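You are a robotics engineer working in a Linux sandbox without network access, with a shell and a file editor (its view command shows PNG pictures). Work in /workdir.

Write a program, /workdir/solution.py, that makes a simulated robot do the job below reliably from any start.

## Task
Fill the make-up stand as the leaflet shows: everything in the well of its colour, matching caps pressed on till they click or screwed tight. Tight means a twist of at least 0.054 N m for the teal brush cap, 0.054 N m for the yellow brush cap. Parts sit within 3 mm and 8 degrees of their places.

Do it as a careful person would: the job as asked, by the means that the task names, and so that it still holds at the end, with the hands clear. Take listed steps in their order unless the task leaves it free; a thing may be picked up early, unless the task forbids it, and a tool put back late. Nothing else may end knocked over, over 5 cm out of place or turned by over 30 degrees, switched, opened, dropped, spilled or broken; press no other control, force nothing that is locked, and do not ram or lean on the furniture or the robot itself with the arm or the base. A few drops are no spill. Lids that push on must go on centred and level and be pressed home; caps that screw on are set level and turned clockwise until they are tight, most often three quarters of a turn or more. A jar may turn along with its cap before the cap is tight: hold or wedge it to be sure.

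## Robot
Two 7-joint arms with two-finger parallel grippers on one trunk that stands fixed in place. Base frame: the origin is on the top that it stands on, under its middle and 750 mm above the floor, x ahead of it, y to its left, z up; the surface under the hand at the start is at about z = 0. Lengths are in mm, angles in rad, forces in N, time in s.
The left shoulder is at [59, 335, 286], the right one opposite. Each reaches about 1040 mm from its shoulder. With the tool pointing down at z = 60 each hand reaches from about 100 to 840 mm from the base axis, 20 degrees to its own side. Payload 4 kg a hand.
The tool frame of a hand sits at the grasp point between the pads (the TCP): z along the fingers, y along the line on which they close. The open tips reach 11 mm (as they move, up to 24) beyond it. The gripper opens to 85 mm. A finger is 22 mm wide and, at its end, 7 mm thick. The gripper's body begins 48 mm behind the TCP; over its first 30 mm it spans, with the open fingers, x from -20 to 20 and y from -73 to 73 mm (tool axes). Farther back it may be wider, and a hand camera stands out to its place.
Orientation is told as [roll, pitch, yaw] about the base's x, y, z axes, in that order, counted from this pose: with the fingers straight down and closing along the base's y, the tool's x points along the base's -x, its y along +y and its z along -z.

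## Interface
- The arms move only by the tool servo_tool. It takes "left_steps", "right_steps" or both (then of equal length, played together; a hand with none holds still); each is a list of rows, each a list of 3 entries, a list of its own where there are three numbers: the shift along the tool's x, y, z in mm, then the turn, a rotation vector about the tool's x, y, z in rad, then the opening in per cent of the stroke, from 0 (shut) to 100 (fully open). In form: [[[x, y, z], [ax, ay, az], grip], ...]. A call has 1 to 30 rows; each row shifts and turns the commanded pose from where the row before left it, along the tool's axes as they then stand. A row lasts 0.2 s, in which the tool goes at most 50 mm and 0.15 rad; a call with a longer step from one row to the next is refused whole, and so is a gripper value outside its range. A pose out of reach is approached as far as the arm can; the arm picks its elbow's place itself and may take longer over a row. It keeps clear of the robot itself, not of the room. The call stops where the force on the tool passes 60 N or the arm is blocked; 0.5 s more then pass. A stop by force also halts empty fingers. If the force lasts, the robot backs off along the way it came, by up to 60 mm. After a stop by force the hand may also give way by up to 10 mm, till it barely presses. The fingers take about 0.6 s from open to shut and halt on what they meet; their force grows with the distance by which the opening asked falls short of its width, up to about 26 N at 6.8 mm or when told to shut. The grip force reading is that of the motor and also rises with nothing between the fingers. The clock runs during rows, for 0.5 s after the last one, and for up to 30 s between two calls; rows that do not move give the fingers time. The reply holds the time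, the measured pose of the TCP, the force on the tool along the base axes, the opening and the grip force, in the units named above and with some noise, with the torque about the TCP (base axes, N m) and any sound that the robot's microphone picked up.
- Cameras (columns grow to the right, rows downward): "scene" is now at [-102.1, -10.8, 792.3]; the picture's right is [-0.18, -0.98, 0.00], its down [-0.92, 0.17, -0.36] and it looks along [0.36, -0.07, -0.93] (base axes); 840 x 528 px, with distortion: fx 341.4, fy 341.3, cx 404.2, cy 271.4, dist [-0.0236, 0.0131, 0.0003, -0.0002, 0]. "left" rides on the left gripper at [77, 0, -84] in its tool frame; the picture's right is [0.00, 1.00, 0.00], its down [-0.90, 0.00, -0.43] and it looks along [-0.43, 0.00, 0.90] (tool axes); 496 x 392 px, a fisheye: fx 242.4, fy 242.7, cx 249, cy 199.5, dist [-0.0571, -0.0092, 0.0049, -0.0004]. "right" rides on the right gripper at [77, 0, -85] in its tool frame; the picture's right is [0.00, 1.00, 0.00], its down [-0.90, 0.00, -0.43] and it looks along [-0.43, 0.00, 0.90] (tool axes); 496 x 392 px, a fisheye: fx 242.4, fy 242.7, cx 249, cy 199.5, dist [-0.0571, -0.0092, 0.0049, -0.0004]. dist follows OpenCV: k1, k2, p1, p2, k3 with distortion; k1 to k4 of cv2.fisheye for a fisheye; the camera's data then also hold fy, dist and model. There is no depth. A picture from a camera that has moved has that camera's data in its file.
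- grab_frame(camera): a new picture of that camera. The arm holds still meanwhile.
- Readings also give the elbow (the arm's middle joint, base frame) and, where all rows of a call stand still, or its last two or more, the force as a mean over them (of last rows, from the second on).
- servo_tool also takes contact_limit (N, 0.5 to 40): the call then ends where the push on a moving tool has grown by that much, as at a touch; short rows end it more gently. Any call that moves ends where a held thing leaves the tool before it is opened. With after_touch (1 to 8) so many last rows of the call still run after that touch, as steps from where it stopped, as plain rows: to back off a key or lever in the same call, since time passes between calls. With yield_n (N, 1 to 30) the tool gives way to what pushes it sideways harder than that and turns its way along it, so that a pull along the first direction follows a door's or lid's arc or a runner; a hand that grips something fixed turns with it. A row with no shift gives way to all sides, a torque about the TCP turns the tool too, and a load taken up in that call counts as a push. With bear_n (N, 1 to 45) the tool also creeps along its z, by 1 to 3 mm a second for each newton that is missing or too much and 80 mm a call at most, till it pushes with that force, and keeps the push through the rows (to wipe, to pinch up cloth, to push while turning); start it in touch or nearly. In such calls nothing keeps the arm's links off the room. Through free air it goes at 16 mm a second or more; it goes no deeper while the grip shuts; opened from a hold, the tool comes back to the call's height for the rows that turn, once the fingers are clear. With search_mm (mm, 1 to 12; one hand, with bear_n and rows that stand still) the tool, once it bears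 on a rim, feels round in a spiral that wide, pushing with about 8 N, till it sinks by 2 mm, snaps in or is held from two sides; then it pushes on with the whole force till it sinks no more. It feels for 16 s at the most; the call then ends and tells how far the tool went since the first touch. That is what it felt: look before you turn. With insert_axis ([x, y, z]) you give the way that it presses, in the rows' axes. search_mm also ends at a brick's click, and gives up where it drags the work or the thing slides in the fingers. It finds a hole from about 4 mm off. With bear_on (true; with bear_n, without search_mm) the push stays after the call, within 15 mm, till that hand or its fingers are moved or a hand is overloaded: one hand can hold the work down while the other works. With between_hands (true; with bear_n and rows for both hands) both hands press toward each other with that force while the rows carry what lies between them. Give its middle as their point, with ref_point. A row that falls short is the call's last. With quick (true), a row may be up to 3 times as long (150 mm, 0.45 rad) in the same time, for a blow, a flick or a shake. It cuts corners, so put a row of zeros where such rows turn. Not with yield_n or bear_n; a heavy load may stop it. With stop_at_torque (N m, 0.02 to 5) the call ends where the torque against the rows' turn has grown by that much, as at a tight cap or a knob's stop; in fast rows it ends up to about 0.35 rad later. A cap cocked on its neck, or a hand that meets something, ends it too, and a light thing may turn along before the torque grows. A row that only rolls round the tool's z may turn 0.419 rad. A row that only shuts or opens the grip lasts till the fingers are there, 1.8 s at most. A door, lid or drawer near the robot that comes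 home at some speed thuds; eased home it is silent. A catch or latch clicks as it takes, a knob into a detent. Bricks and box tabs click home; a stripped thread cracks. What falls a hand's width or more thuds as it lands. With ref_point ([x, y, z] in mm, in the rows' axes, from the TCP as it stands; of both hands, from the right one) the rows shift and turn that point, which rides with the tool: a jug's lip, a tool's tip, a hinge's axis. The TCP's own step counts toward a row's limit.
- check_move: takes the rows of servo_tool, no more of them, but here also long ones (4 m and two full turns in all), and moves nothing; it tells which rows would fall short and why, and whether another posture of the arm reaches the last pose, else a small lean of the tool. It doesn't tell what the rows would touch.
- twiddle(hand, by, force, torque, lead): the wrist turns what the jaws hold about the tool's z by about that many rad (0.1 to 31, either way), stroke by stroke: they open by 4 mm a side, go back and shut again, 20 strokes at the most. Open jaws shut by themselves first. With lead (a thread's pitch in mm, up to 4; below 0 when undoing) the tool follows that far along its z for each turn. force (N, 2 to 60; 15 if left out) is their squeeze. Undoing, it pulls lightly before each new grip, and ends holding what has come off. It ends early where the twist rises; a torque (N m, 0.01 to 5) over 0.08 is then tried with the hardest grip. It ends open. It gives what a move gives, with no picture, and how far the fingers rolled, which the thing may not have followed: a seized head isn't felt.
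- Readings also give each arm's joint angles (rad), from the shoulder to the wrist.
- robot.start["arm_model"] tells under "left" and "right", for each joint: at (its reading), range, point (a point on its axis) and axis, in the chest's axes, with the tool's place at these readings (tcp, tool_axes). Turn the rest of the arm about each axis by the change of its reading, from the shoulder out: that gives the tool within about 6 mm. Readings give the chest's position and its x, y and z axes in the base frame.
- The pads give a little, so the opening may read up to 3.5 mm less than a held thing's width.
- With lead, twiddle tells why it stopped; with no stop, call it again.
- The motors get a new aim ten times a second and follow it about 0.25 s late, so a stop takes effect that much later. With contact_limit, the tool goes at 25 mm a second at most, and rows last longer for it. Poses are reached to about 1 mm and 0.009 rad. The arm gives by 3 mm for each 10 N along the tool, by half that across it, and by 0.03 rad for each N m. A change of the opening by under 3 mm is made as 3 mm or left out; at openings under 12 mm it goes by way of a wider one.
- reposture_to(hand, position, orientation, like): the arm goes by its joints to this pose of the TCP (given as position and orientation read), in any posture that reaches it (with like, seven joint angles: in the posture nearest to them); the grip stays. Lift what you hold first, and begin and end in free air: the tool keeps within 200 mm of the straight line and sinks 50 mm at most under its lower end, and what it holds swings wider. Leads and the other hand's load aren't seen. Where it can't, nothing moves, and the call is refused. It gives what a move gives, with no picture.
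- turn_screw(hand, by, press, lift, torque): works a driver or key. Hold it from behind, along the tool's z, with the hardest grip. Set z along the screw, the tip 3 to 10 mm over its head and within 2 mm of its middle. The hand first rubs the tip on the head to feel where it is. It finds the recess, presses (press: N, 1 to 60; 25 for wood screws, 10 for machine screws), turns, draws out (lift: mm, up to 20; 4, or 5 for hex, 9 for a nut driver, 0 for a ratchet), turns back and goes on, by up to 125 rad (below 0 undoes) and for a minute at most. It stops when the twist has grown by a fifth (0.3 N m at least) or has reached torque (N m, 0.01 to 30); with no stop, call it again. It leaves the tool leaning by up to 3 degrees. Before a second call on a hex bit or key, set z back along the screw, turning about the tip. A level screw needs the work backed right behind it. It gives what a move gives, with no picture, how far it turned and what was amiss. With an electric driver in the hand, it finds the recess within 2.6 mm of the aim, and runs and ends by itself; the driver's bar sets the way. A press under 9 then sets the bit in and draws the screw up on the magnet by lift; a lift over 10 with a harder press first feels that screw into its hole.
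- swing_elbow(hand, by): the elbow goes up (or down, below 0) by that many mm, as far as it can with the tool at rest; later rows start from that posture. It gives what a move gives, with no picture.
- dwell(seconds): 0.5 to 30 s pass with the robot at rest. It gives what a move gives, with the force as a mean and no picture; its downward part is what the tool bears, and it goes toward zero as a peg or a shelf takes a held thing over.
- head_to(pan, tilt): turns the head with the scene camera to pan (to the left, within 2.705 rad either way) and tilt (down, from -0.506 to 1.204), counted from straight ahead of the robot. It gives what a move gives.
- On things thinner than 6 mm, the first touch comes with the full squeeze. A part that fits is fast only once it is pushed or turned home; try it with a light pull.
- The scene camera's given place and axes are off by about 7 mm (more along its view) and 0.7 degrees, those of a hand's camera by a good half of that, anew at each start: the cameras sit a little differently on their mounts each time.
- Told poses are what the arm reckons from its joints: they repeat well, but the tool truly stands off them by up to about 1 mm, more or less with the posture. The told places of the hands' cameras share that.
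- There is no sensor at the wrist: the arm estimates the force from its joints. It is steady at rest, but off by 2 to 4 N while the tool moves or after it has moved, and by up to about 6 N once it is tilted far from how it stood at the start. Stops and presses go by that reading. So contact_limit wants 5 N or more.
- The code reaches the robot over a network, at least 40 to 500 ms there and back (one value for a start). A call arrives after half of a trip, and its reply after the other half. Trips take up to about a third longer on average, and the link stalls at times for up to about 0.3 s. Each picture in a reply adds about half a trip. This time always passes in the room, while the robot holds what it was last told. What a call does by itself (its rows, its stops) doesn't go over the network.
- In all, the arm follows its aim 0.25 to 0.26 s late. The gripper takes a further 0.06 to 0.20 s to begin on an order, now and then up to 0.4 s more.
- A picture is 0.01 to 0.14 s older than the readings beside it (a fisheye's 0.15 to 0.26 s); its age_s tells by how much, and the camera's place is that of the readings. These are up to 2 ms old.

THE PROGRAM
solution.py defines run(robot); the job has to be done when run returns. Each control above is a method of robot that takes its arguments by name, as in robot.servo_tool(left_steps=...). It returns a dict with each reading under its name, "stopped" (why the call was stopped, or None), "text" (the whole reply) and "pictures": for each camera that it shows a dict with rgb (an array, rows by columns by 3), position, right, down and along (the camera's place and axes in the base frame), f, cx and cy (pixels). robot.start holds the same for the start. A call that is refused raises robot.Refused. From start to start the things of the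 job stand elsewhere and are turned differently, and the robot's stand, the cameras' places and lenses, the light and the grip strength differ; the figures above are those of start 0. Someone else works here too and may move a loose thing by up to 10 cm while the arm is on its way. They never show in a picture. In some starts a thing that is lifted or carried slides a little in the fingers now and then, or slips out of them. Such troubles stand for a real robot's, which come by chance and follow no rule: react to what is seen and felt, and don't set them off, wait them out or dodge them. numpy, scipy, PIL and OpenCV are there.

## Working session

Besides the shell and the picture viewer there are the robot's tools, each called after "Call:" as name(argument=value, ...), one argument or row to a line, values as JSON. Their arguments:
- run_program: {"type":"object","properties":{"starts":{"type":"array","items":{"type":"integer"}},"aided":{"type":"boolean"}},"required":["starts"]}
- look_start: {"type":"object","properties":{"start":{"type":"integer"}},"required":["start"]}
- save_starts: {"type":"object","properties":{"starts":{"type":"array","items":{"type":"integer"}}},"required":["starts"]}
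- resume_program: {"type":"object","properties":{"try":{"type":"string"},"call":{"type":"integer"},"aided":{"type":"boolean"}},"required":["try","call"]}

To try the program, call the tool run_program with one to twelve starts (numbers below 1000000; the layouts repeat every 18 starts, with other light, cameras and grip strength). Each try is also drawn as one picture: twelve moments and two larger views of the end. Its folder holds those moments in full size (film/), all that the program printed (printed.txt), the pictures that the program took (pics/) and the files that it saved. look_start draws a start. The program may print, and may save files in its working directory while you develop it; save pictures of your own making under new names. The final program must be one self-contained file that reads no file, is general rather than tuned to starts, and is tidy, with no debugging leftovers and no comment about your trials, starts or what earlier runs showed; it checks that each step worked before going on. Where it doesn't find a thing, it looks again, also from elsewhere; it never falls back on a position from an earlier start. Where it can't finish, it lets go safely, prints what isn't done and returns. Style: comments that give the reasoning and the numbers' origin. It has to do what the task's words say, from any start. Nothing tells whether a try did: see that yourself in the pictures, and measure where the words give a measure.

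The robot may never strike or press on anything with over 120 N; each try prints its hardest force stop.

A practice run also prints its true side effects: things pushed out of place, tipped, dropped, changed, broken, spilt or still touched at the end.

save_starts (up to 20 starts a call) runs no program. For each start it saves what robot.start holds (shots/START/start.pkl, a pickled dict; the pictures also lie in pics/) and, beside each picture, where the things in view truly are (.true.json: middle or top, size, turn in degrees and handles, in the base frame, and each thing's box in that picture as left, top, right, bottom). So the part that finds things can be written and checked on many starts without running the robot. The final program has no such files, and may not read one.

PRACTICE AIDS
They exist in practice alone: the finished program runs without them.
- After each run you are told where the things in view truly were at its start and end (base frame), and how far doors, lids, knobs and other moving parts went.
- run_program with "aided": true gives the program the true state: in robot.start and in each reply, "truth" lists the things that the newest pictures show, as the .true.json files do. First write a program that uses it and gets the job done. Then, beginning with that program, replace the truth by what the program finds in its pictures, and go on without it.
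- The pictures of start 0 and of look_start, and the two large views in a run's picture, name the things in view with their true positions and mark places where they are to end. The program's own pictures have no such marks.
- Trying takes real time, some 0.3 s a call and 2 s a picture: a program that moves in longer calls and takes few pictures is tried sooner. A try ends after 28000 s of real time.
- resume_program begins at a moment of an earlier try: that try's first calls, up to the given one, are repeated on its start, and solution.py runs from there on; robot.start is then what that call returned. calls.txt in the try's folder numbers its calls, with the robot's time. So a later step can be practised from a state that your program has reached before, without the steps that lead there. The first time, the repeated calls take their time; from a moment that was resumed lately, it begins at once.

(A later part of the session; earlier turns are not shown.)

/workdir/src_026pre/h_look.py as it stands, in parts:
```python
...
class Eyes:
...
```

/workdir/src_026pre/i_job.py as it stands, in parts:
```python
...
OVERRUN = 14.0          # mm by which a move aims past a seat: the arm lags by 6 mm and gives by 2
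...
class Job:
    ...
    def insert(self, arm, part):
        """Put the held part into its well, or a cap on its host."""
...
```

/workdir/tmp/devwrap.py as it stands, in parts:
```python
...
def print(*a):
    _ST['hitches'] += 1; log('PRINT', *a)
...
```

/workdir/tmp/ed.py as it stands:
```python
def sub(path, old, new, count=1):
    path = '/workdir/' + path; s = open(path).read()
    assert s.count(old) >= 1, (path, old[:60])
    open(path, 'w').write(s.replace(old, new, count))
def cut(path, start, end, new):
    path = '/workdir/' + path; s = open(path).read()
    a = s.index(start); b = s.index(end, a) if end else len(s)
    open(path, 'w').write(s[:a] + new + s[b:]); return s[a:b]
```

```bash
cd /workdir && cat src/i_job.py
```

```text
from h_look import *
# ---------------------------------------------------------------------------------------------
# The job
# ---------------------------------------------------------------------------------------------

TOUCH = 6.0             # N: just over the 2 to 4 N by which the force reading is off in motion
BUMP = 10.0             # N: ends a move that should meet nothing
OVERRUN = 14.0          # mm by which a move aims past a seat: the arm lags by 6 mm and gives by 2
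# A part that stops less than this (mm) over its seat is in: a well is 16 mm deep, and a lipstick's sleeve 18 mm long.
# A brush cap may be left 6 mm up, on the bottle's neck, where its brush keeps it till the screwing hand centres it.
SEATED = 9.5
TWIST = 0.1             # N m for the brush caps: nearly twice the 0.054 asked, as the reading is rough
TRIES = 12              # moves and hitches for one part before it is given up
# Where to feel for an opening, in steps along the pads (the way a part can slide in them) and across them.
PECKS = [(1, 0), (-1, 0), (0, 1), (0, -1), (2, 0), (-2, 0), (1, 1), (-1, -1), (1, -1), (-1, 1), (3, 0), (-3, 0)]


class Job:
    def __init__(self, robot):
        self.scene = Scene()
        readings = dict(robot.start)
        left, right = self.arms = [Arm(robot, readings, self.scene, hand) for hand in HANDS]
        left.other, right.other = right, left
        self.eyes, self.planner = Eyes(robot, self.scene, self.arms), Planner(self.scene, self.arms)

    # ---- taking a part ----------------------------------------------------------------------

    def lower(self, arm, *goals, short=0.0):
        """Go down through poses, meeting nothing before the last `short` mm."""
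        if TOUCHED in arm.feel(*goals, limit=BUMP, still=2) and apart(arm.tool, goals[-1])[0] > short + 1:
            raise Hitch(f"the {arm.hand} hand met something")

    def approach(self, part, hold):
        """Bring the open fingers round a part, looking at it from over the clutter and again from near by."""
        arm, planned = hold.arm, part.frame
        arm.opening = hold.opening
        arm.travel(way_of(hold))
        views = []
        for stage in (1, 0):
            views.append(self.eyes.look(arm))
            self.eyes.check_round(views, part.middle())
            self.eyes.refit(part, views)
            if not stage and part not in self.scene.placed:
                self.eyes.check_ends(part, views[-1:])
            path = [part.frame @ inverse(planned) @ tool for tool in hold.empty]
            distance, angle = apart(path[0], hold.empty[0])
            if distance > 12 or angle > 0.2 or (distance > 2.5 or angle > 0.06) and not self.planner.site(
                    part, part.frame, nudge=8).gap(hold.opening, along_path(path, (0, 20, 40, 70))):
                raise Moved(f"the {part.name} is not quite where it seemed")
            arm.way_back = [tool[:3, 3] for tool in path[stage + 1:]]
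            self.lower(arm, path[stage + 1], path[stage], short=0 if stage else 2.5)

    def take(self, part, hold):
        arm = hold.arm
        self.approach(part, hold)
        seen = inverse(arm.tool) @ part.frame
        arm.grip(0.0)
        self.scene.lose(part)
        width = arm.width
        if not part.measures(width):
            for twin in self.scene.others(*self.scene.placed):
                if twin.colour == part.colour and twin.measures(width):     # the two were mixed up
                    self.scene.lose(twin)
                    part.last_seen, twin.last_seen = twin.last_seen, part.last_seen
            arm.grip(hold.opening)
            raise Hitch(f"the fingers shut to {width:.1f} mm, not on the {part.name}")
        # The pads have centred the part and turned it into their plane.
        held = pose(axes_from(seen[:3, 2] * (1, 0, 1), hold.grip.tool[1, :3]), seen[:3, 3] * (1, 0, 1))
        arm.hold(part, held)
        self.eyes.slide, part.turned = Slide(part, held, arm.tool), 0.0
        arm.way_back = [(arm.aim + goal - hold.loaded[0])[:3, 3] for goal in hold.loaded[1:]]

    def shove(self, part, hold):
        """Turn a part that lies too tight to be gripped between the fingers, or move it with their shut tips."""
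        arm = hold.arm
        self.approach(part, hold)
        start, top = arm.aim, apply(part.frame, part.core)[2] + part.radius
        self.scene.lose(part)
        if hold.opening:
            arm.grip(2 * part.radius)
            arm.grip(hold.opening)
            return
        over_it = apply(start, hand_points(0)[:, :3])[:, 2].min() > top
        if over_it:
            arm.feel(shifted(start, -OVERRUN * EZ), limit=TOUCH, step=2)
            start = shifted(arm.aim, -2 * EZ)       # this bears on it with about 5 N
        stroke, rise = np.diff([tool[:3, 3] for tool in hold.loaded], axis=0)
        arm.feel(start, shifted(start, stroke), limit=15 if over_it else TOUCH, step=3, still=2)
        arm.way_back = [arm.aim[:3, 3] + rise]

    # ---- putting it down --------------------------------------------------------------------

    def carry(self, arm, part, frames, drops):
        """Bring the held part over the first of these poses at which, or up to `drops` mm over which, it can be left."""
        grip = Grip(0.0, inverse(arm.held))
        for frame, drop in product(frames, drops):
            site = self.planner.site(part, shifted(frame, drop * EZ))
            for _ in range(2):
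                if found := site.find_hold(arm, grip):
                    hold = found[1]
                    with suppress(NoWay):
                        arm.travel(way_of(hold)[::-1])
                        return hold, shifted(hold.loaded[0] @ inverse(grip.tool), -drop * EZ)
                    self.planner.shunned += [hold.loaded[0]] * 3
        raise Hitch(f"the hand can't put the {part.name} there as it holds it")

    def release(self, arm, hold):
        arm.hold(None, None)
        self.eyes.trusted.clear()
        arm.way_back = [(arm.aim + goal - hold.empty[0])[:3, 3] for goal in hold.empty[1:]]
        arm.grip(hold.opening)
        arm.withdraw()

    def lay_down(self, arm, part, spot=None):
        """Leave the held part at this spot on the table, or at any other that is free."""
        spots = [frame for _, frame in sorted(self.planner.spots(part, arm.aim[:3, 3]), key=lambda item: item[0])]
        # Where the hand can't lay it flat, its foot is set down and its top left to sink.
        spots += [nudged(frame, np.append(0 * EZ, slope * np.cross(frame[:3, 2], EZ)), frame[:3, 3])
                  for slope in (0.3, 0.7) for frame in spots if frame[2, 2] < 0.5]
        hold, frame = self.carry(arm, part, spots if spot is None else [spot] + spots, (0, 3))
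        self.eyes.check_round([self.eyes.look(arm)], frame[:3, 3])
        arm.way_back = [arm.aim[:3, 3]]
        tool = frame @ inverse(arm.held)
        unsure = self.eyes.slide.far or 0.2 < frame[2, 2] < 0.9
        leeway = 40 if unsure else 10
        arm.feel(pose(tool[:3, :3], (*tool[:2, 3], arm.aim[2, 3])), shifted(tool, -leeway * EZ), limit=TOUCH)
        if arm.tool[2, 3] > tool[2, 3] + leeway:
            self.planner.shunned.append(hold.loaded[0])
            raise Hitch(f"the {part.name} met something before the table")
        part.frame = frame
        if unsure:
            self.scene.lose(part)
        self.release(arm, hold)

    def peck(self, arm, part, seat):
        """Feel round for the opening that a part has missed; tell whether it went in. The hand lifts off before
        each step aside, since dragging would push the light stand along."""
        def height():
            return arm.tool[2, 3] - seat[2, 3]

        along = unit(np.cross(seat[:3, 1], EZ))
        steps = np.array(PECKS) @ [along, np.cross(EZ, along)]
        guided = 23 * (part.kind == "lipstick cap")     # below this height the stick is in the cap, so the error is small
        deepest, best = height(), np.zeros(3)
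        for size, lift, enough in ((3.0, 5, max(guided, SEATED)), (1.3, 3, SEATED)):
            for place in best + size * steps:
                if deepest < enough:
                    break
                arm.move(pose(seat[:3, :3], arm.aim[:3, 3] + lift * EZ), shifted(seat, place + (height() + lift) * EZ),
                         speed=0.08)
                if not self.sink(arm, part, shifted(seat, place)):
                    raise Hitch(f"the {part.name} has met nothing")
                if height() < deepest - 1:
                    deepest, best = height(), place
            if deepest > guided:
                break
        return height() < SEATED

    def sink(self, arm, part, *goals):
        """Lower the held part through poses and a little on; tell whether it met anything.
        A brush cap goes slowly, as a knock on its rim turns it between the pads."""
        return TOUCHED in arm.feel(*goals[:-1], shifted(goals[-1], -OVERRUN * EZ), limit=TOUCH,
                                   step=1.6 if part.kind == "brush cap" else 4)

    def insert(self, arm, part):
        """Put the held part into its well, or a cap on its host."""
        scene, host = self.scene, self.scene.host(part)
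        hold, frame = self.carry(arm, part, [scene.goal(part)], (0, 2, 4.5, 7))
        roll = inverse(scene.goal(part)) @ frame
        entry = STAND_TOP if host is None else SEATS[host.kind] + host.high[2]
        depth = entry - SEATS[part.kind] - part.low[2]

        def sight(views):
            """The tool's pose with the part on its seat, after one more look."""
            views.append(self.eyes.look(arm))
            if self.eyes.slide.far:
                raise Hitch(f"the {part.name} has slid far in the grip")
            self.eyes.check_stand(views)
            if host is not None:
                self.eyes.refit(host, views)
            return scene.goal(part) @ roll @ inverse(arm.held)

        def over(seat):
            return shifted(seat, max(arm.aim[2, 3] - seat[2, 3], depth + 5) * EZ)

        first = []
        seat = sight(first)
        arm.way_back, arm.clicked = [arm.aim[:3, 3]], False
        self.lower(arm, over(seat), shifted(seat, (depth + 14) * EZ))
        for attempt in ("as seen", "as gripped", "feeling round"):      # glare can feign a slide
            seat = sight(first[:])
            if attempt == "as gripped":
                seat = seat @ arm.held @ inverse(self.eyes.slide.gripped)
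            if self.sink(arm, part, over(seat), seat) and (
                    arm.tool[2, 3] - seat[2, 3] < SEATED or attempt == "feeling round" and self.peck(arm, part, seat)):
                break
            arm.move(shifted(arm.aim, (seat[2, 3] + depth + 14 - arm.aim[2, 3]) * EZ), speed=0.2)
        else:
            self.planner.shunned.append(hold.loaded[0])
            part.pointing = 0.0
            raise Hitch(f"the {part.name} doesn't go in")
        scene.place(part, scene.goal(part))
        try:
            if host is None or part.kind == "lipstick cap" and self.press(arm):
                scene.done.add(part)
        finally:        # a cap that is on would take its lipstick along
            self.release(arm, hold)
        views = [self.eyes.look(arm)]
        self.eyes.check_stand(views)
        self.eyes.refit(part, views)
        if part in scene.done and not self.eyes.sits(part, views):
            self.eyes.doubt([part])

    # ---- making caps fast -------------------------------------------------------------------

    def press(self, arm):
        """Press straight down from a touch till a cap clicks; tell whether it did. The arm gives 0.4 mm a newton."""
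        start = arm.aim
        for limit in (13, 22):
            if not arm.clicked:
                arm.feel(shifted(start, -12 * EZ), limit=limit, step=1.5)
        arm.move(arm.tool, speed=0.1)
        return arm.clicked

    def top_hold(self, part, tips):
        """A Hold from straight above with the fingertips at this height on a part in the stand."""
        grip = Grip(0.0, pose(TOOL_DOWN, (tips + finger_tip(2 * part.radius)) * EZ))
        site = self.planner.site(part, part.frame)
        site.openings.insert(0, (2 * part.radius + 30, 0))      # a cap that isn't seated leans by up to 13 mm
        for arm in self.arms[::-1]:     # the right elbow has more room to wander while the wrist rolls
            if found := site.find_hold(arm, grip):
                return found[1]
        raise Hitch(f"no hand gets at the {part.name} from above")

    def press_home(self, part):
        """Press a lipstick cap that didn't click in the grip with the shut fingertips."""
        hold = self.top_hold(part, part.high[2] + 22)
        arm = hold.arm
        self.approach(part, hold)
        arm.grip(0.0)
        on_top, arm.clicked = shifted(arm.aim, -22 * EZ), False
        if TOUCHED not in arm.feel(shifted(on_top, -7 * EZ), limit=TOUCH, step=1):      # the bare stick ends 8 mm lower
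            self.scene.lose(part)
            raise Hitch(f"the {part.name} has come off")
        if self.press(arm) or arm.tool[2, 3] < on_top[2, 3] + 1:
            self.scene.done.add(part)

    def screw_tight(self, part):
        """Turn a brush cap down. Its thread takes two turns of 2.6 mm; the square well holds the bottle."""
        hold = self.top_hold(part, 14)
        arm = hold.arm
        self.approach(part, hold)
        for _ in range(4):
            rolled, tight = arm.twiddle(14, TWIST, 2.6)
            part.turned += rolled
            if arm.width < 3:
                self.scene.lose(part)
                raise Hitch(f"the {part.name} has come off")
            if tight and part.turned < 7:       # too early: it sits askew, so back it off
                part.turned -= arm.twiddle(-2, TWIST, None)[0]
            elif tight and rolled < 0.5:        # a fresh grip can't turn it either
                self.scene.place(part, shifted(self.scene.goal(part), -5 * EZ))
                self.scene.done.add(part)
                break
            elif not tight and part.turned > 27:        # the thread hasn't taken: it is lifted off and set on anew
                del self.scene.placed[part]
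                break
        arm.grip(hold.opening)

    # ---- the whole --------------------------------------------------------------------------

    def deliver(self, arm, part, spot):
        """Bring the held part to a spot or (None) to its place. After a hitch it is laid down to be taken anew."""
        scene, to_stand = self.scene, spot is None
        for _ in range(7):
            try:
                arm.withdraw()
                if arm.width < 3:
                    break
                self.eyes.catch_up()
                if to_stand and scene.host(part) in (None, *scene.placed):
                    self.insert(arm, part)
                else:
                    self.lay_down(arm, part, spot)
                return
            except Hitch as hitch:
                if arm.held is None:
                    raise
                print(f"{part.name}: {hitch}")
                if to_stand and not isinstance(hitch, Moved):
                    to_stand = False
                    if arm.way_back:        # it happened down at the stand, where something may be amiss
                        self.eyes.doubted.add(scene.stand)
                with suppress(Hitch):
                    arm.play([], still=2)       # time for empty fingers to shut
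        else:
            arm.way_back = [arm.aim[:3, 3]]
            with suppress(Hitch):
                arm.feel(shifted(arm.aim, -arm.aim[2, 3] * EZ), limit=TOUCH)
        part.last_seen = arm.tool[:3, 3]
        arm.hold(None, None)
        arm.grip(2 * part.radius + 12)
        raise Moved(f"the {part.name} is out of the hand")

    def advance(self, parts, tries):
        """Make one move toward finishing these parts."""
        scene = self.scene
        for part in parts:
            if part in scene.placed:
                tries[part] += 1
                (self.screw_tight if part.kind == "brush cap" else self.press_home)(part)
                return
        # Lying parts go in aslant, which is easier while the stand is emptier.
        move = self.planner.next_move(sorted(parts, key=lambda p: (tries[p] // 4, p.frame[2, 2] > 0.99, -tries[p])))
        if move is None:
            tries.update(parts * 4)
            self.planner.shunned.clear()
            for part in parts:
                scene.lose(part)
            raise Hitch("no hand gets at the " + " or the ".join(part.name for part in parts))
        part, (hold, spot, shove) = move
        tries[part if part in parts else parts[0]] += 1
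        try:
            (self.shove if shove else self.take)(part, hold)
        except Hitch as hitch:
            if not isinstance(hitch, Moved):
                self.planner.shunned += [hold.empty[0]] * (3 if isinstance(hitch, NoWay) else 1)
            raise
        if not shove:
            self.deliver(hold.arm, part, spot)

    def do_step(self, kind):
        scene, tries = self.scene, Counter()
        for _ in range(5 * TRIES):
            try:
                for arm in self.arms:
                    arm.withdraw()
                self.eyes.catch_up()
                parts = [part for part in scene.others(*scene.done) if part.kind == kind and tries[part] < TRIES
                         and scene.host(part) in (None, *scene.done)]
                if not parts:
                    return
                self.advance(parts, tries)
            except Hitch as hitch:
                print(f"{kind}: {hitch}")

    def run(self):
        self.eyes.survey()
        for _ in range(3):
            for kind in STEPS:
                self.do_step(kind)
            with suppress(Hitch):
                self.eyes.review(self.scene.stand.middle())
            if len(self.scene.done) == len(self.scene.parts):
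                return


def run(robot):
    job = Job(robot)
    try:
        job.run()
    except Hitch as hitch:
        print(f"Stopped: {hitch}")
    left_over = [part.name for part in job.scene.parts if part not in job.scene.done]
    print("Not done: " + ", ".join(left_over) if left_over else "The stand is filled.")
```

```bash
cd /workdir && cat tmp/ksim.py tmp/devwrap.py tmp/s.sh
```

```text
"""kinematic stand-in: ksim.py [-v] [drop=0.1] [seed=1] [jit=1] layouts"""
import os,sys,time,pickle,builtins,traceback
os.environ['OMP_NUM_THREADS']='1';sys.path.insert(0,'/workdir/src')
import i_job,h_look,g_plan,f_arm,cam
from i_job import *
import multiprocessing as mp
cv2.setNumThreads(1);np.set_printoptions(precision=1,suppress=True,linewidth=200)
OPT=dict(drop=0,seed=0,jit=0,move=0,miss=1,cpu=400);OPT.update({k:float(v) for k,v in (a.split('=') for a in sys.argv[1:] if '=' in a)})
VERB='-v' in sys.argv
class Cap(Exception): pass
class Fake:
    class Refused(Exception): pass
    def __init__(s,i):
        s.start={k:v for k,v in cam.start(i%18).items() if k!='pictures'};s.t=0;s.n=Counter();s.rng=np.random.default_rng(int(i+100*OPT['seed']));s.out=[];s.i=i
        chest=pose(np.array(s.start["chest axes"]).T,s.start["chest position"]);s.c0=time.process_time()
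        s.chain={h:Chain(s.start['arm_model'][h],chest) for h in HANDS};s.q={h:np.array(s.start[h+'_joint angles']) for h in HANDS}
        s.w={h:85. for h in HANDS};s.holding=None;s.touch=None;s.target=None
        s.F=pickle.load(open(f'/workdir/tmp/found{i%18}.pkl','rb'));s.R=pickle.load(open(f'/workdir/tmp/room{i%18}.pkl','rb'))
        if i>=18: s.generate()
        s.true={n:nudged(f,OPT['jit']*s.rng.normal(size=6)*(1,1,0,0,0,.02),f[:3,3]) for n,f in s.F['parts'].items()}
    def generate(s):
        g=np.random.default_rng(s.i);sc=Scene();B=s.F['boards'];mid=(B['left'][:3,3]+B['right'][:3,3])/2
        j=g.integers(18);F=pickle.load(open(f'/workdir/tmp/found{j}.pkl','rb'));L=pickle.load(open(f'/workdir/tmp/room{j}.pkl','rb'))[0]
        s.R=(shifted(L,(mid-(F['boards']['left'][:3,3]+F['boards']['right'][:3,3])/2)*(1,1,0)),*s.R[1:])
        sc.boards={h:Thing(h,[box_piece('wood',BOARD_HALF,BOARD_TOP)],flat_pose(*b[:2,3],0,yaw_of(b))) for h,b in B.items()}
        sc.furnish(*s.R[:2]);sc.cloth=s.R[2];sc.move_stand(s.F['stand'])
        for p in sc.parts:
            b=sc.boards['right' if p.kind in HOSTS else 'left'].frame
            while p.frame is None:
                xy=g.uniform(-1,1,2)*(np.array(BOARD_HALF)+(25 if p.kind=='brush cap' else 16));out=abs(xy)-BOARD_HALF;yaw=g.uniform(0,6.28)
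                if p.kind=='blusher brush': f=inverse(b)@s.F['parts'][p.name]
                elif p.kind=='brush cap': f=p.lying(*xy,8*(out.max()<0),yaw)
                elif out.max()<0: f=p.standing(*xy,8,yaw)
                else:
                    k=out.argmax();d=np.eye(2)[k]*np.sign(xy[k]);xy[k]=d[k]*(BOARD_HALF[k]+g.uniform(1,9)+p.core[2])
                    f=p.lying(*xy,0,np.arctan2(d[1],d[0])+g.normal()*(.2 if p.square else .03))
                f=b@f;bl=balls_of(p,f)
                if p.kind=='blusher brush' or sc.clutter(p).gaps(bl[:,:3],bl[:,3],20).min()>(8 if f[2,2]>.9 else -1) and sc.room.gaps(bl[:,:3],bl[:,3],9).min()>-8 and sc.ground().gaps(bl[:,:3],bl[:,3]*.7,9).min()>-1.5 and sc.over_cloth(p.middle(f)*(1,1,0))>-1: p.frame=f
        s.F['parts']={p.name:p.frame for p in sc.parts}
    def log(s,*a): s.out.append(f'{s.t:6.0f} '+' '.join(map(str,a)));VERB and builtins.print(s.out[-1],flush=True)
    def tool(s,h): return s.chain[h].forward(s.q[h])[0][0]
    def reply(s,text='',stopped=None):
        if time.process_time()-s.c0>OPT['cpu']: raise Cap()
        r=dict(text=text,stopped=stopped)
        for h in HANDS:
            T=s.tool(h);r.update({h+'_position':T[:3,3],h+'_orientation':Rotation.from_matrix(T[:3,:3]@TOOL_DOWN).as_euler('xyz'),h+'_joint angles':s.q[h].copy(),h+'_gripper_width':s.w[h]})
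        return r
    def servo_tool(s,left_steps=None,right_steps=None,contact_limit=None):
        h='left' if left_steps else 'right';T=s.tool(h);c=s.chain[h];s.t+=.8;s.n['calls']+=1
        for d,a,g in left_steps or right_steps:
            T=T@pose(turn(a),d);s.t+=max(.2,norm(d)/25 if contact_limit else 0)
            if contact_limit and s.touch is not None and T[2,3]<s.touch:
                T[2,3]=s.touch;s.q[h]=c.follow(s.q[h],T)[0];return s.reply(TOUCHED+' snap','touch')
            q=c.follow(s.q[h],T)[0]
            if c.slack(q)<0 or apart(c.forward(q)[0][0],T)[0]>3: s.log('LIMIT',h,q);return s.reply('out of reach')
            s.q[h]=q
        s.w[h]=max(g*.85,2*s.target[1].radius if s.target and s.target[0]==h else 0)
        return s.reply()
    def reposture_to(s,hand,position,orientation,like):
        c=s.chain[hand];T=pose(Rotation.from_euler('xyz',orientation).as_matrix()@TOOL_DOWN,position)
        null=np.linalg.svd(c.jacobian(like)[1][0])[2][-1];q=c.follow(like+null/abs(null).max()*np.clip(s.rng.laplace(0,.06),-.19,.19)*OPT['miss'],T)[0]
        if c.slack(q)<.05: q=np.array(like)
        s.t+=2.4+abs(q-s.q[hand]).max()/.4;s.q[hand]=q;s.n['swings']+=1;VERB and s.log('   swing',hand,T[:3,3],q)
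        return s.reply()
    def twiddle(s,hand,by,**k):
        s.n['tw']+=1;s.t+=55 if s.n['tw']%2 else 5
        return s.reply(f"fingers rolled: {13 if s.n['tw']%2 else .1} rose to the torque")
W=None
def wrap(cls,name):
    f=getattr(cls,name)
    def deco(g): setattr(cls,name,lambda *a,**k:g(f,*a,**k))
    return deco
def hitch(*a):
    W.log('PRINT',*a);W.n['hitch']+=1
    if W.n['hitch']>40: raise Cap()
i_job.print=hitch
@wrap(Eyes,'get_bearings')
def _(f,e):
    e.scene.boards={h:Thing(h,[box_piece('wood',BOARD_HALF,BOARD_TOP)],flat_pose(*b[:2,3],0,yaw_of(b))) for h,b in W.F['boards'].items()}
    e.leaflet,e.castor=W.R[:2];e.scene.furnish(*W.R[:2])
h_look.solve_mount=lambda v,s:(np.eye(4),0);h_look.find_board=lambda v,h:None;h_look.find_trolley=lambda v,b:None;h_look.find_cloth=lambda v,b:W.R[2]
@wrap(Eyes,'look')
def _(f,e,arm):
    W.n['pics']+=1
    if arm.held is not None and arm.width<3: raise Hitch('slipped')
@wrap(Eyes,'find_stand')
def _(f,e,v): e.scene.move_stand(W.F['stand']);return True
@wrap(Eyes,'search')
def _(f,e,looks):
    for p in e.scene.missing():
        if any(norm((W.true[p.name][:3,3]-c)[:2])<270 for _,c in looks): p.frame=W.true[p.name];p.pointing=1.
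for n in ('check_round','check_stand','refit','check_ends'): setattr(Eyes,n,lambda *a:None)
Eyes.gone=lambda *a:set()
@wrap(Arm,'feel')
def _(f,a,*goals,**k):
    who=[fr.name for fr in traceback.extract_stack()][-3]
    W.touch={'insert':goals[-1][2,3]+OVERRUN,'lay_down':goals[-1][2,3]+10}.get(who)
    if who in('insert','lay_down') and who=='lay_down': W.true[a.scene.carried.name]=shifted(goals[-1],10*EZ)@a.held
    try: return f(a,*goals,**k)
    finally: W.touch=None
def scatter(sc,p,c,spread,upright=False):
    while True:
        x,y=c[:2]+W.rng.normal(size=2)*spread;fl=sc.floor_at(np.array([x,y,0.]));yaw=W.rng.uniform(0,6.28)
        fr=p.standing(x,y,fl,yaw) if upright else p.lying(x,y,fl,yaw);b=balls_of(p,fr)
        if fl<20 and (sc.floor_at(b[:,:3]+[[[14,14,0]],[[-14,-14,0]],[[14,-14,0]],[[-14,14,0]]])==fl).all() and sc.clutter(p).gaps(b[:,:3],b[:,3],9).min()>0 and sc.room.gaps(b[:,:3],b[:,3],9).min()>-5 and sc.over_cloth(np.array([x,y,0.]))>-1: return fr
@wrap(Job,'approach')
def _(f,j,p,hold):
    if p not in j.scene.placed and W.rng.random()<OPT['move']:
        hold.arm.travel(hold.empty[::-1]+hold.loaded[1:])
        W.true[p.name]=scatter(j.scene,p,p.middle(),45,p.frame[2,2]>.9);W.log('MOVED',p.name,p.middle(W.true[p.name]),W.true[p.name][:3,2]);j.scene.lose(p);raise Moved('moved')
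    f(j,p,hold);W.target=(hold.arm.hand,p)
@wrap(Job,'take')
def _(f,j,p,hold):
    f(j,p,hold);a=hold.arm;a.hold(p,nudged(a.held,OPT['jit']*W.rng.normal(size=6)*(.6,0,.6,0,.012,0),p.middle(a.held)))
    if W.rng.random()<OPT['drop']:
        d=-a.tool[2,:3]*(1,0,1)*W.rng.uniform(2,11);a.hold(p,shifted(a.held,d));VERB and W.log('SLIDE',d)
@wrap(Arm,'grip')
def _(f,a,o):
    if o>0: W.target=None
    f(a,o)
@wrap(Job,'carry')
def _(f,j,arm,p,*a):
    if W.rng.random()<OPT['drop']:
        W.true[p.name]=scatter(j.scene,p,arm.tool[:3,3],60);W.target=None;W.w[arm.hand]=0;W.log('DROP',p.name,p.middle(W.true[p.name]),W.true[p.name][:3,2]);raise Hitch('left the tool')
    return f(j,arm,p,*a)
def shoved(p,f,h):
    d=(h.loaded[1]-h.loaded[0])[:3,3]
    if h.opening: z=(h.empty[0]@inverse(h.grip.tool))[:3,2];return nudged(f,np.append(0*EZ,EZ*np.arcsin(np.cross(f[:3,2],z)[2])),apply(f,p.core))
    return shifted(f,d/2 if abs(norm(d)-11)<.1 else d-3*unit(d))
@wrap(Job,'shove')
def _(f,j,p,hold):
    W.log('PRINT SHOVE',p.name,p.middle(),hold.opening or (hold.loaded[1]-hold.loaded[0])[:3,3],hold.grip.slant);f(j,p,hold);W.target=None
    W.true[p.name]=shoved(p,W.true[p.name],hold)
def ab(p): return p.colour[:2]+'-'+''.join(w[0] for w in p.kind.split())
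@wrap(Planner,'next_move')
def _(f,pl,parts):
    t0=time.process_time();r=f(pl,parts);dt=time.process_time()-t0;W.n['plan']+=dt;W.n['moves']+=1
    if not r:
        sc=pl.scene;pickle.dump((sc,parts,{h:W.q[h] for h in HANDS}),open(f'/workdir/tmp/stuck_{W.i}_{int(OPT["seed"])}.pkl','wb'));W.log('STUCK',[(p.name,p.middle(),p.frame[:3,2]) for p in parts]);raise Cap()
    if r and VERB: W.log('PLAN',f'{dt:.1f}s',r[0].name,r[0].middle(),r[0].frame[:3,2],r[1].hold.arm.hand,r[1].hold.grip.slant,round(r[1].hold.grip.cost,1),*(() if r[1].spot is None else ('->',r[1].spot[:3,3],r[1].spot[:3,2])))
    return r
@wrap(Arm,'route')
def _(f,a,path,*x,**k):
    t0=time.process_time();r=f(a,path,*x,**k);dt=time.process_time()-t0;W.n['route']+=dt
    if VERB and (dt>1.5 or not r): W.log('   route',a.hand,f'{dt:.1f}s',path[0][:3,3],r and (len(r.line),len(r.stops)),'from',a.joints)
    return r
def one(i):
    global W
    W=Fake(i);j=Job(W);W.job=j
    try: j.run()
    except Hitch as h: W.log('STOPPED',h)
    except Cap: W.log('CAPPED')
    except Exception: W.log(traceback.format_exc())
    left=[ab(p) for p in j.scene.parts if p not in j.scene.done];seen=set()
    lines=[l[:150] if 'Traceback' not in l else l for l in W.out if not any(x in l for x in ('left the tool','out of the hand',': moved')) and (left or 'PRINT' in l or 'LIMIT' in l) and not (l[7:] in seen or seen.add(l[7:]))]
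    return '\n'.join([f"== {i} {'FAIL '+str(left) if left else 'ok'} t={W.t:.0f} cpu={time.process_time()-W.c0:.0f} "+' '.join(f'{k}={v:.0f}' for k,v in W.n.items() if k!='tw')]+([] if VERB else lines[:10]))
if __name__=='__main__':
    L=[int(a) for a in sys.argv[1:] if a.isdigit()] or range(18)
    if len(L)==1: builtins.print(one(L[0]))
    else:
        with mp.Pool(2) as P:
            for r in P.imap(one,L): builtins.print(r,flush=True)


# ===== dev logging =====
import pickle, time, traceback, builtins, sys
np.set_printoptions(precision=1, suppress=True, linewidth=200)
_LOG = open('log.txt', 'w'); _ST = dict(t=0.0, n=0, truth={}, job=None, pics=[], hitches=0)
def log(*a): builtins.print(f"{_ST['t']:7.1f}", *a, file=_LOG, flush=True)
def print(*a):
    _ST['hitches'] += 1; log('PRINT', *a)
_CAP = dict(hitches=20, t=2100)
class _Cap(Exception): pass
class _Proxy:
    def __init__(s, r): s._r = r; s.start = r.start; s.Refused = r.Refused
    def __getattr__(s, name):
        f = getattr(s._r, name)
        def call(**k):
            if _ST['hitches'] > _CAP['hitches'] or _ST['t'] > _CAP['t']: raise _Cap()
            try: r = f(**k)
            except s._r.Refused as e:
                log('REFUSED', name, e, *([k['hand'], [a.joints.tolist() for a in _ST['job'].arms], np.round(k['like'], 3).tolist()] if 'like' in k else [])); raise
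            _ST['n'] += 1; _ST['t'] = r.get('time', _ST['t']); j = _ST['job']
            if r.get('truth'): _ST['truth'].update({t['name']: t for t in r['truth']})
            if name == 'grab_frame':
                p = r['pictures'][k['camera']]
                _ST['pics'].append(dict(cam=k['camera'], t=_ST['t'], call=_ST['n'], p={a: b for a, b in p.items() if a != 'rgb'}, truth=r.get('truth'), who=[fr.name for fr in traceback.extract_stack()[-6:-2]],
                    tool={a.hand: a.tool for a in j.arms}, width={a.hand: a.width for a in j.arms}, mount={a.hand: a.mount for a in j.arms}, held=next((a.held for a in j.arms if a.hand == k['camera']), None), part=_ST.get('part'),
                    stand=j.scene.stand.frame, boards={h: b.frame for h, b in j.scene.boards.items()}, parts={q.name: (q.frame, q.sunk) for q in j.scene.parts}, placed=[q.name for q in j.scene.placed]))
                pickle.dump(_ST['pics'], open('pics.pkl', 'wb')); log(f"#{_ST['n']} pic {len(_ST['pics'])}")
            elif name != 'head_to':
                h = k.get('hand') or ('left' if 'left_steps' in k else 'right')
                extra = [l.replace("the force on the tool changed by as much as was asked; the commanded pose now lies on the row's line, as far along as the tool got", 'TOUCH') for l in r['text'].split('\n') if not l.startswith(('left_', 'right_', 'time', 'chest', 'head pan', 'left joints', 'right joints', 'hardest press', 'stops so'))]
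                who = [fr.name for fr in traceback.extract_stack()[-5:-1] if fr.name != 'play']
                log(f"#{_ST['n']}", h[0], '.'.join(who), len(k.get(h + '_steps', [])), np.array(r[h + '_position']), 'F', np.array(r[h + '_wrist_force']), 'w', r[h + '_gripper_width'], *extra, *(['q', np.array(r[h + '_joint angles'])] if 'travel' in who else []),
                    *(['miss', np.round(abs(np.array(k['like']) - r[h + '_joint angles']).max(), 2)] if 'like' in k else []))
            return r
        return call
def _err(part, frame):
    t = _ST['truth'].get(part.name)
    if t is None or frame is None: return ''
    return f"err {part.middle(frame) - t['centre']} tilt {np.degrees(np.arccos(np.clip(frame[2, 2], -1, 1))):.0f}/{t['tilt']}"
def _wrap(cls, name, before=None, after=None):
    f = getattr(cls, name) if isinstance(cls, type) else cls[name]
    def g(*a, **k):
        c = before(*a, **k) if before else None; t0 = time.process_time()
        r = f(*a, **k)
        if after: after(r, c, time.process_time() - t0, *a, **k)
        return r
    setattr(cls, name, g) if isinstance(cls, type) else cls.__setitem__(name, g)
def _pose(p, f): return 'None' if f is None else f"{p.middle(f)} z{np.round(f[:3, 2], 2).tolist()}"
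def _take(j, part, hold): _ST['part'] = part.name
_wrap(Job, 'take', _take)
_wrap(globals(), 'solve_mount', None, lambda r, c, dt, *a: log('MOUNT', r[0][:3, 3], round(r[1], 2)))
_wrap(Eyes, 'search', lambda e, l: e.scene.missing(), lambda r, c, dt, e, l: [log('FOUND', p.name, _pose(p, p.frame), _err(p, p.frame)) for p in c])
_wrap(Eyes, 'refit', lambda e, p, v: p.frame, lambda r, c, dt, e, p, v: log('refit', p.name, p.middle() - p.middle(c), f'{np.degrees(apart(c, p.frame)[1]):.1f}deg', _err(p, p.frame)))
_wrap(Eyes, 'check_stand', lambda e, v: e.scene.stand.frame, lambda r, c, dt, e, v: apart(c, e.scene.stand.frame)[0] > 1 and log('stand moved', (e.scene.stand.frame - c)[:2, 3], _err(Thing('make-up stand', e.scene.stand.pieces), e.scene.stand.frame)))
def _slide(r, c, dt, s, tool, *v):
    t = _ST['truth'].get(s.part.name)
    log('inhand', s.part.name, *(['SLID', s.part.middle(r) - s.part.middle(s.gripped), f'{np.degrees(apart(r, s.gripped)[1]):.0f}deg'] if r is not s.gripped else []), 'true', apply(inverse(tool), t['centre']) - s.part.middle(s.gripped) if t else '', t and t['tilt'])
_wrap(Slide, 'follow', None, _slide)
_wrap(Eyes, 'check_ends', lambda e, p, v: p.pointing, lambda r, c, dt, e, p, v: p.kind != 'lipstick' and abs(p.frame[2, 2]) < .9 and log('ends', p.name, round(c, 2), round(p.pointing, 2)))
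_wrap(Job, 'peck', lambda j, a, p, seat: log('PECK', p.name, 'seat', seat[:3, 3]))
_wrap(Scene, 'lose', lambda s, p: log('LOSE', p.name))
_wrap(Scene, 'furnish', lambda s, l, c: log('ROOM', *[None if f is None else f[:2, 3] for f in (l, c, s.boards['left'].frame, s.boards['right'].frame)]))
_wrap(Planner, 'next_move', None, lambda r, c, dt, *a: log('PLAN', f'{dt:.1f}s', *([r[0].name, _pose(r[0], r[0].frame), r[1].hold.arm.hand, r[1].hold.grip.slant, round(r[1].hold.grip.cost, 1), r[1].hold.opening, '->', _pose(r[0], r[1].spot)] if r else ['NONE'])))
_wrap(Job, '__init__', lambda j, r: _ST.update(job=j))
_run = run
def run(robot):
    try: _run(_Proxy(robot))
    except _Cap: log('CAPPED'); builtins.print('CAPPED')
    except Exception: log('CRASH', traceback.format_exc()); builtins.print('CRASH'); return
    finally: log('CPU', round(time.process_time()))
    j = _ST['job']; builtins.print('done', len(j.scene.done), 'hitches', _ST['hitches'] - 1)
#!/bin/bash
# s.sh RUN : summary of hitches
for d in /workdir/runs/$1_start*; do echo "== ${d##*/}"; grep -h "PRINT\|CRASH\|CAPPED\|REFUSED\|PECK\|SLID\|leant\|out of reach\|CPU\|Error\|thud\|crack" $d/log.txt | cut -c1-${2:-150}; done
```

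```bash
cd /workdir && python3 - <<'E'
s=open('tmp/ksim.py').read()
s=s.replace("W.touch={'insert':goals[-1][2,3]+OVERRUN,'lay_down':goals[-1][2,3]+10}.get(who)","W.touch={'sink':goals[-1][2,3]+OVERRUN,'lay_down':goals[-1][2,3]+10}.get(who)")
s=s.replace("Eyes.gone=lambda *a:set()","Eyes.gone=lambda *a:set();Eyes.sits=lambda *a:True")
open('tmp/ksim.py','w').write(s)
E
cd tmp && time timeout 560 python3 ksim.py jit=1 15 9 7 4 6 10 0 5 2>&1 | tail -30
```

```text
== 15 ok t=941 cpu=33 route=3 calls=228 pics=102 swings=20 plan=22 moves=18
== 9 ok t=811 cpu=23 route=3 calls=197 pics=93 plan=13 moves=15 swings=14
== 7 ok t=938 cpu=32 route=3 swings=23 calls=209 pics=96 plan=21 moves=16
== 4 ok t=1134 cpu=62 route=4 calls=258 pics=111 plan=49 moves=21 swings=34
== 6 ok t=929 cpu=48 route=3 calls=237 pics=105 plan=37 moves=19 swings=8
== 10 ok t=785 cpu=23 route=2 calls=203 pics=96 plan=15 moves=16 swings=3
== 0 ok t=917 cpu=31 route=3 calls=219 pics=99 plan=21 moves=18 swings=15 hitch=1
   486 PRINT lipstick: the left arm has no free way to [189. 186. 174.]
== 5 ok t=906 cpu=42 route=3 calls=215 swings=19 pics=99 plan=31 moves=17
real	2m40.787s
user	4m51.689s
sys	0m1.271s
```

```bash
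cd /workdir && python3 - <<'E'
import sys; sys.path.insert(0,'tmp')
from ed import *
sub('src/i_job.py','''    except Hitch as hitch:
        print(f"Stopped: {hitch}")''','''    except (Hitch, robot.Refused) as hitch:
        print(f"Stopped: {hitch}")''')
E
./build.sh dev
```

```text
2533 solution.py
```

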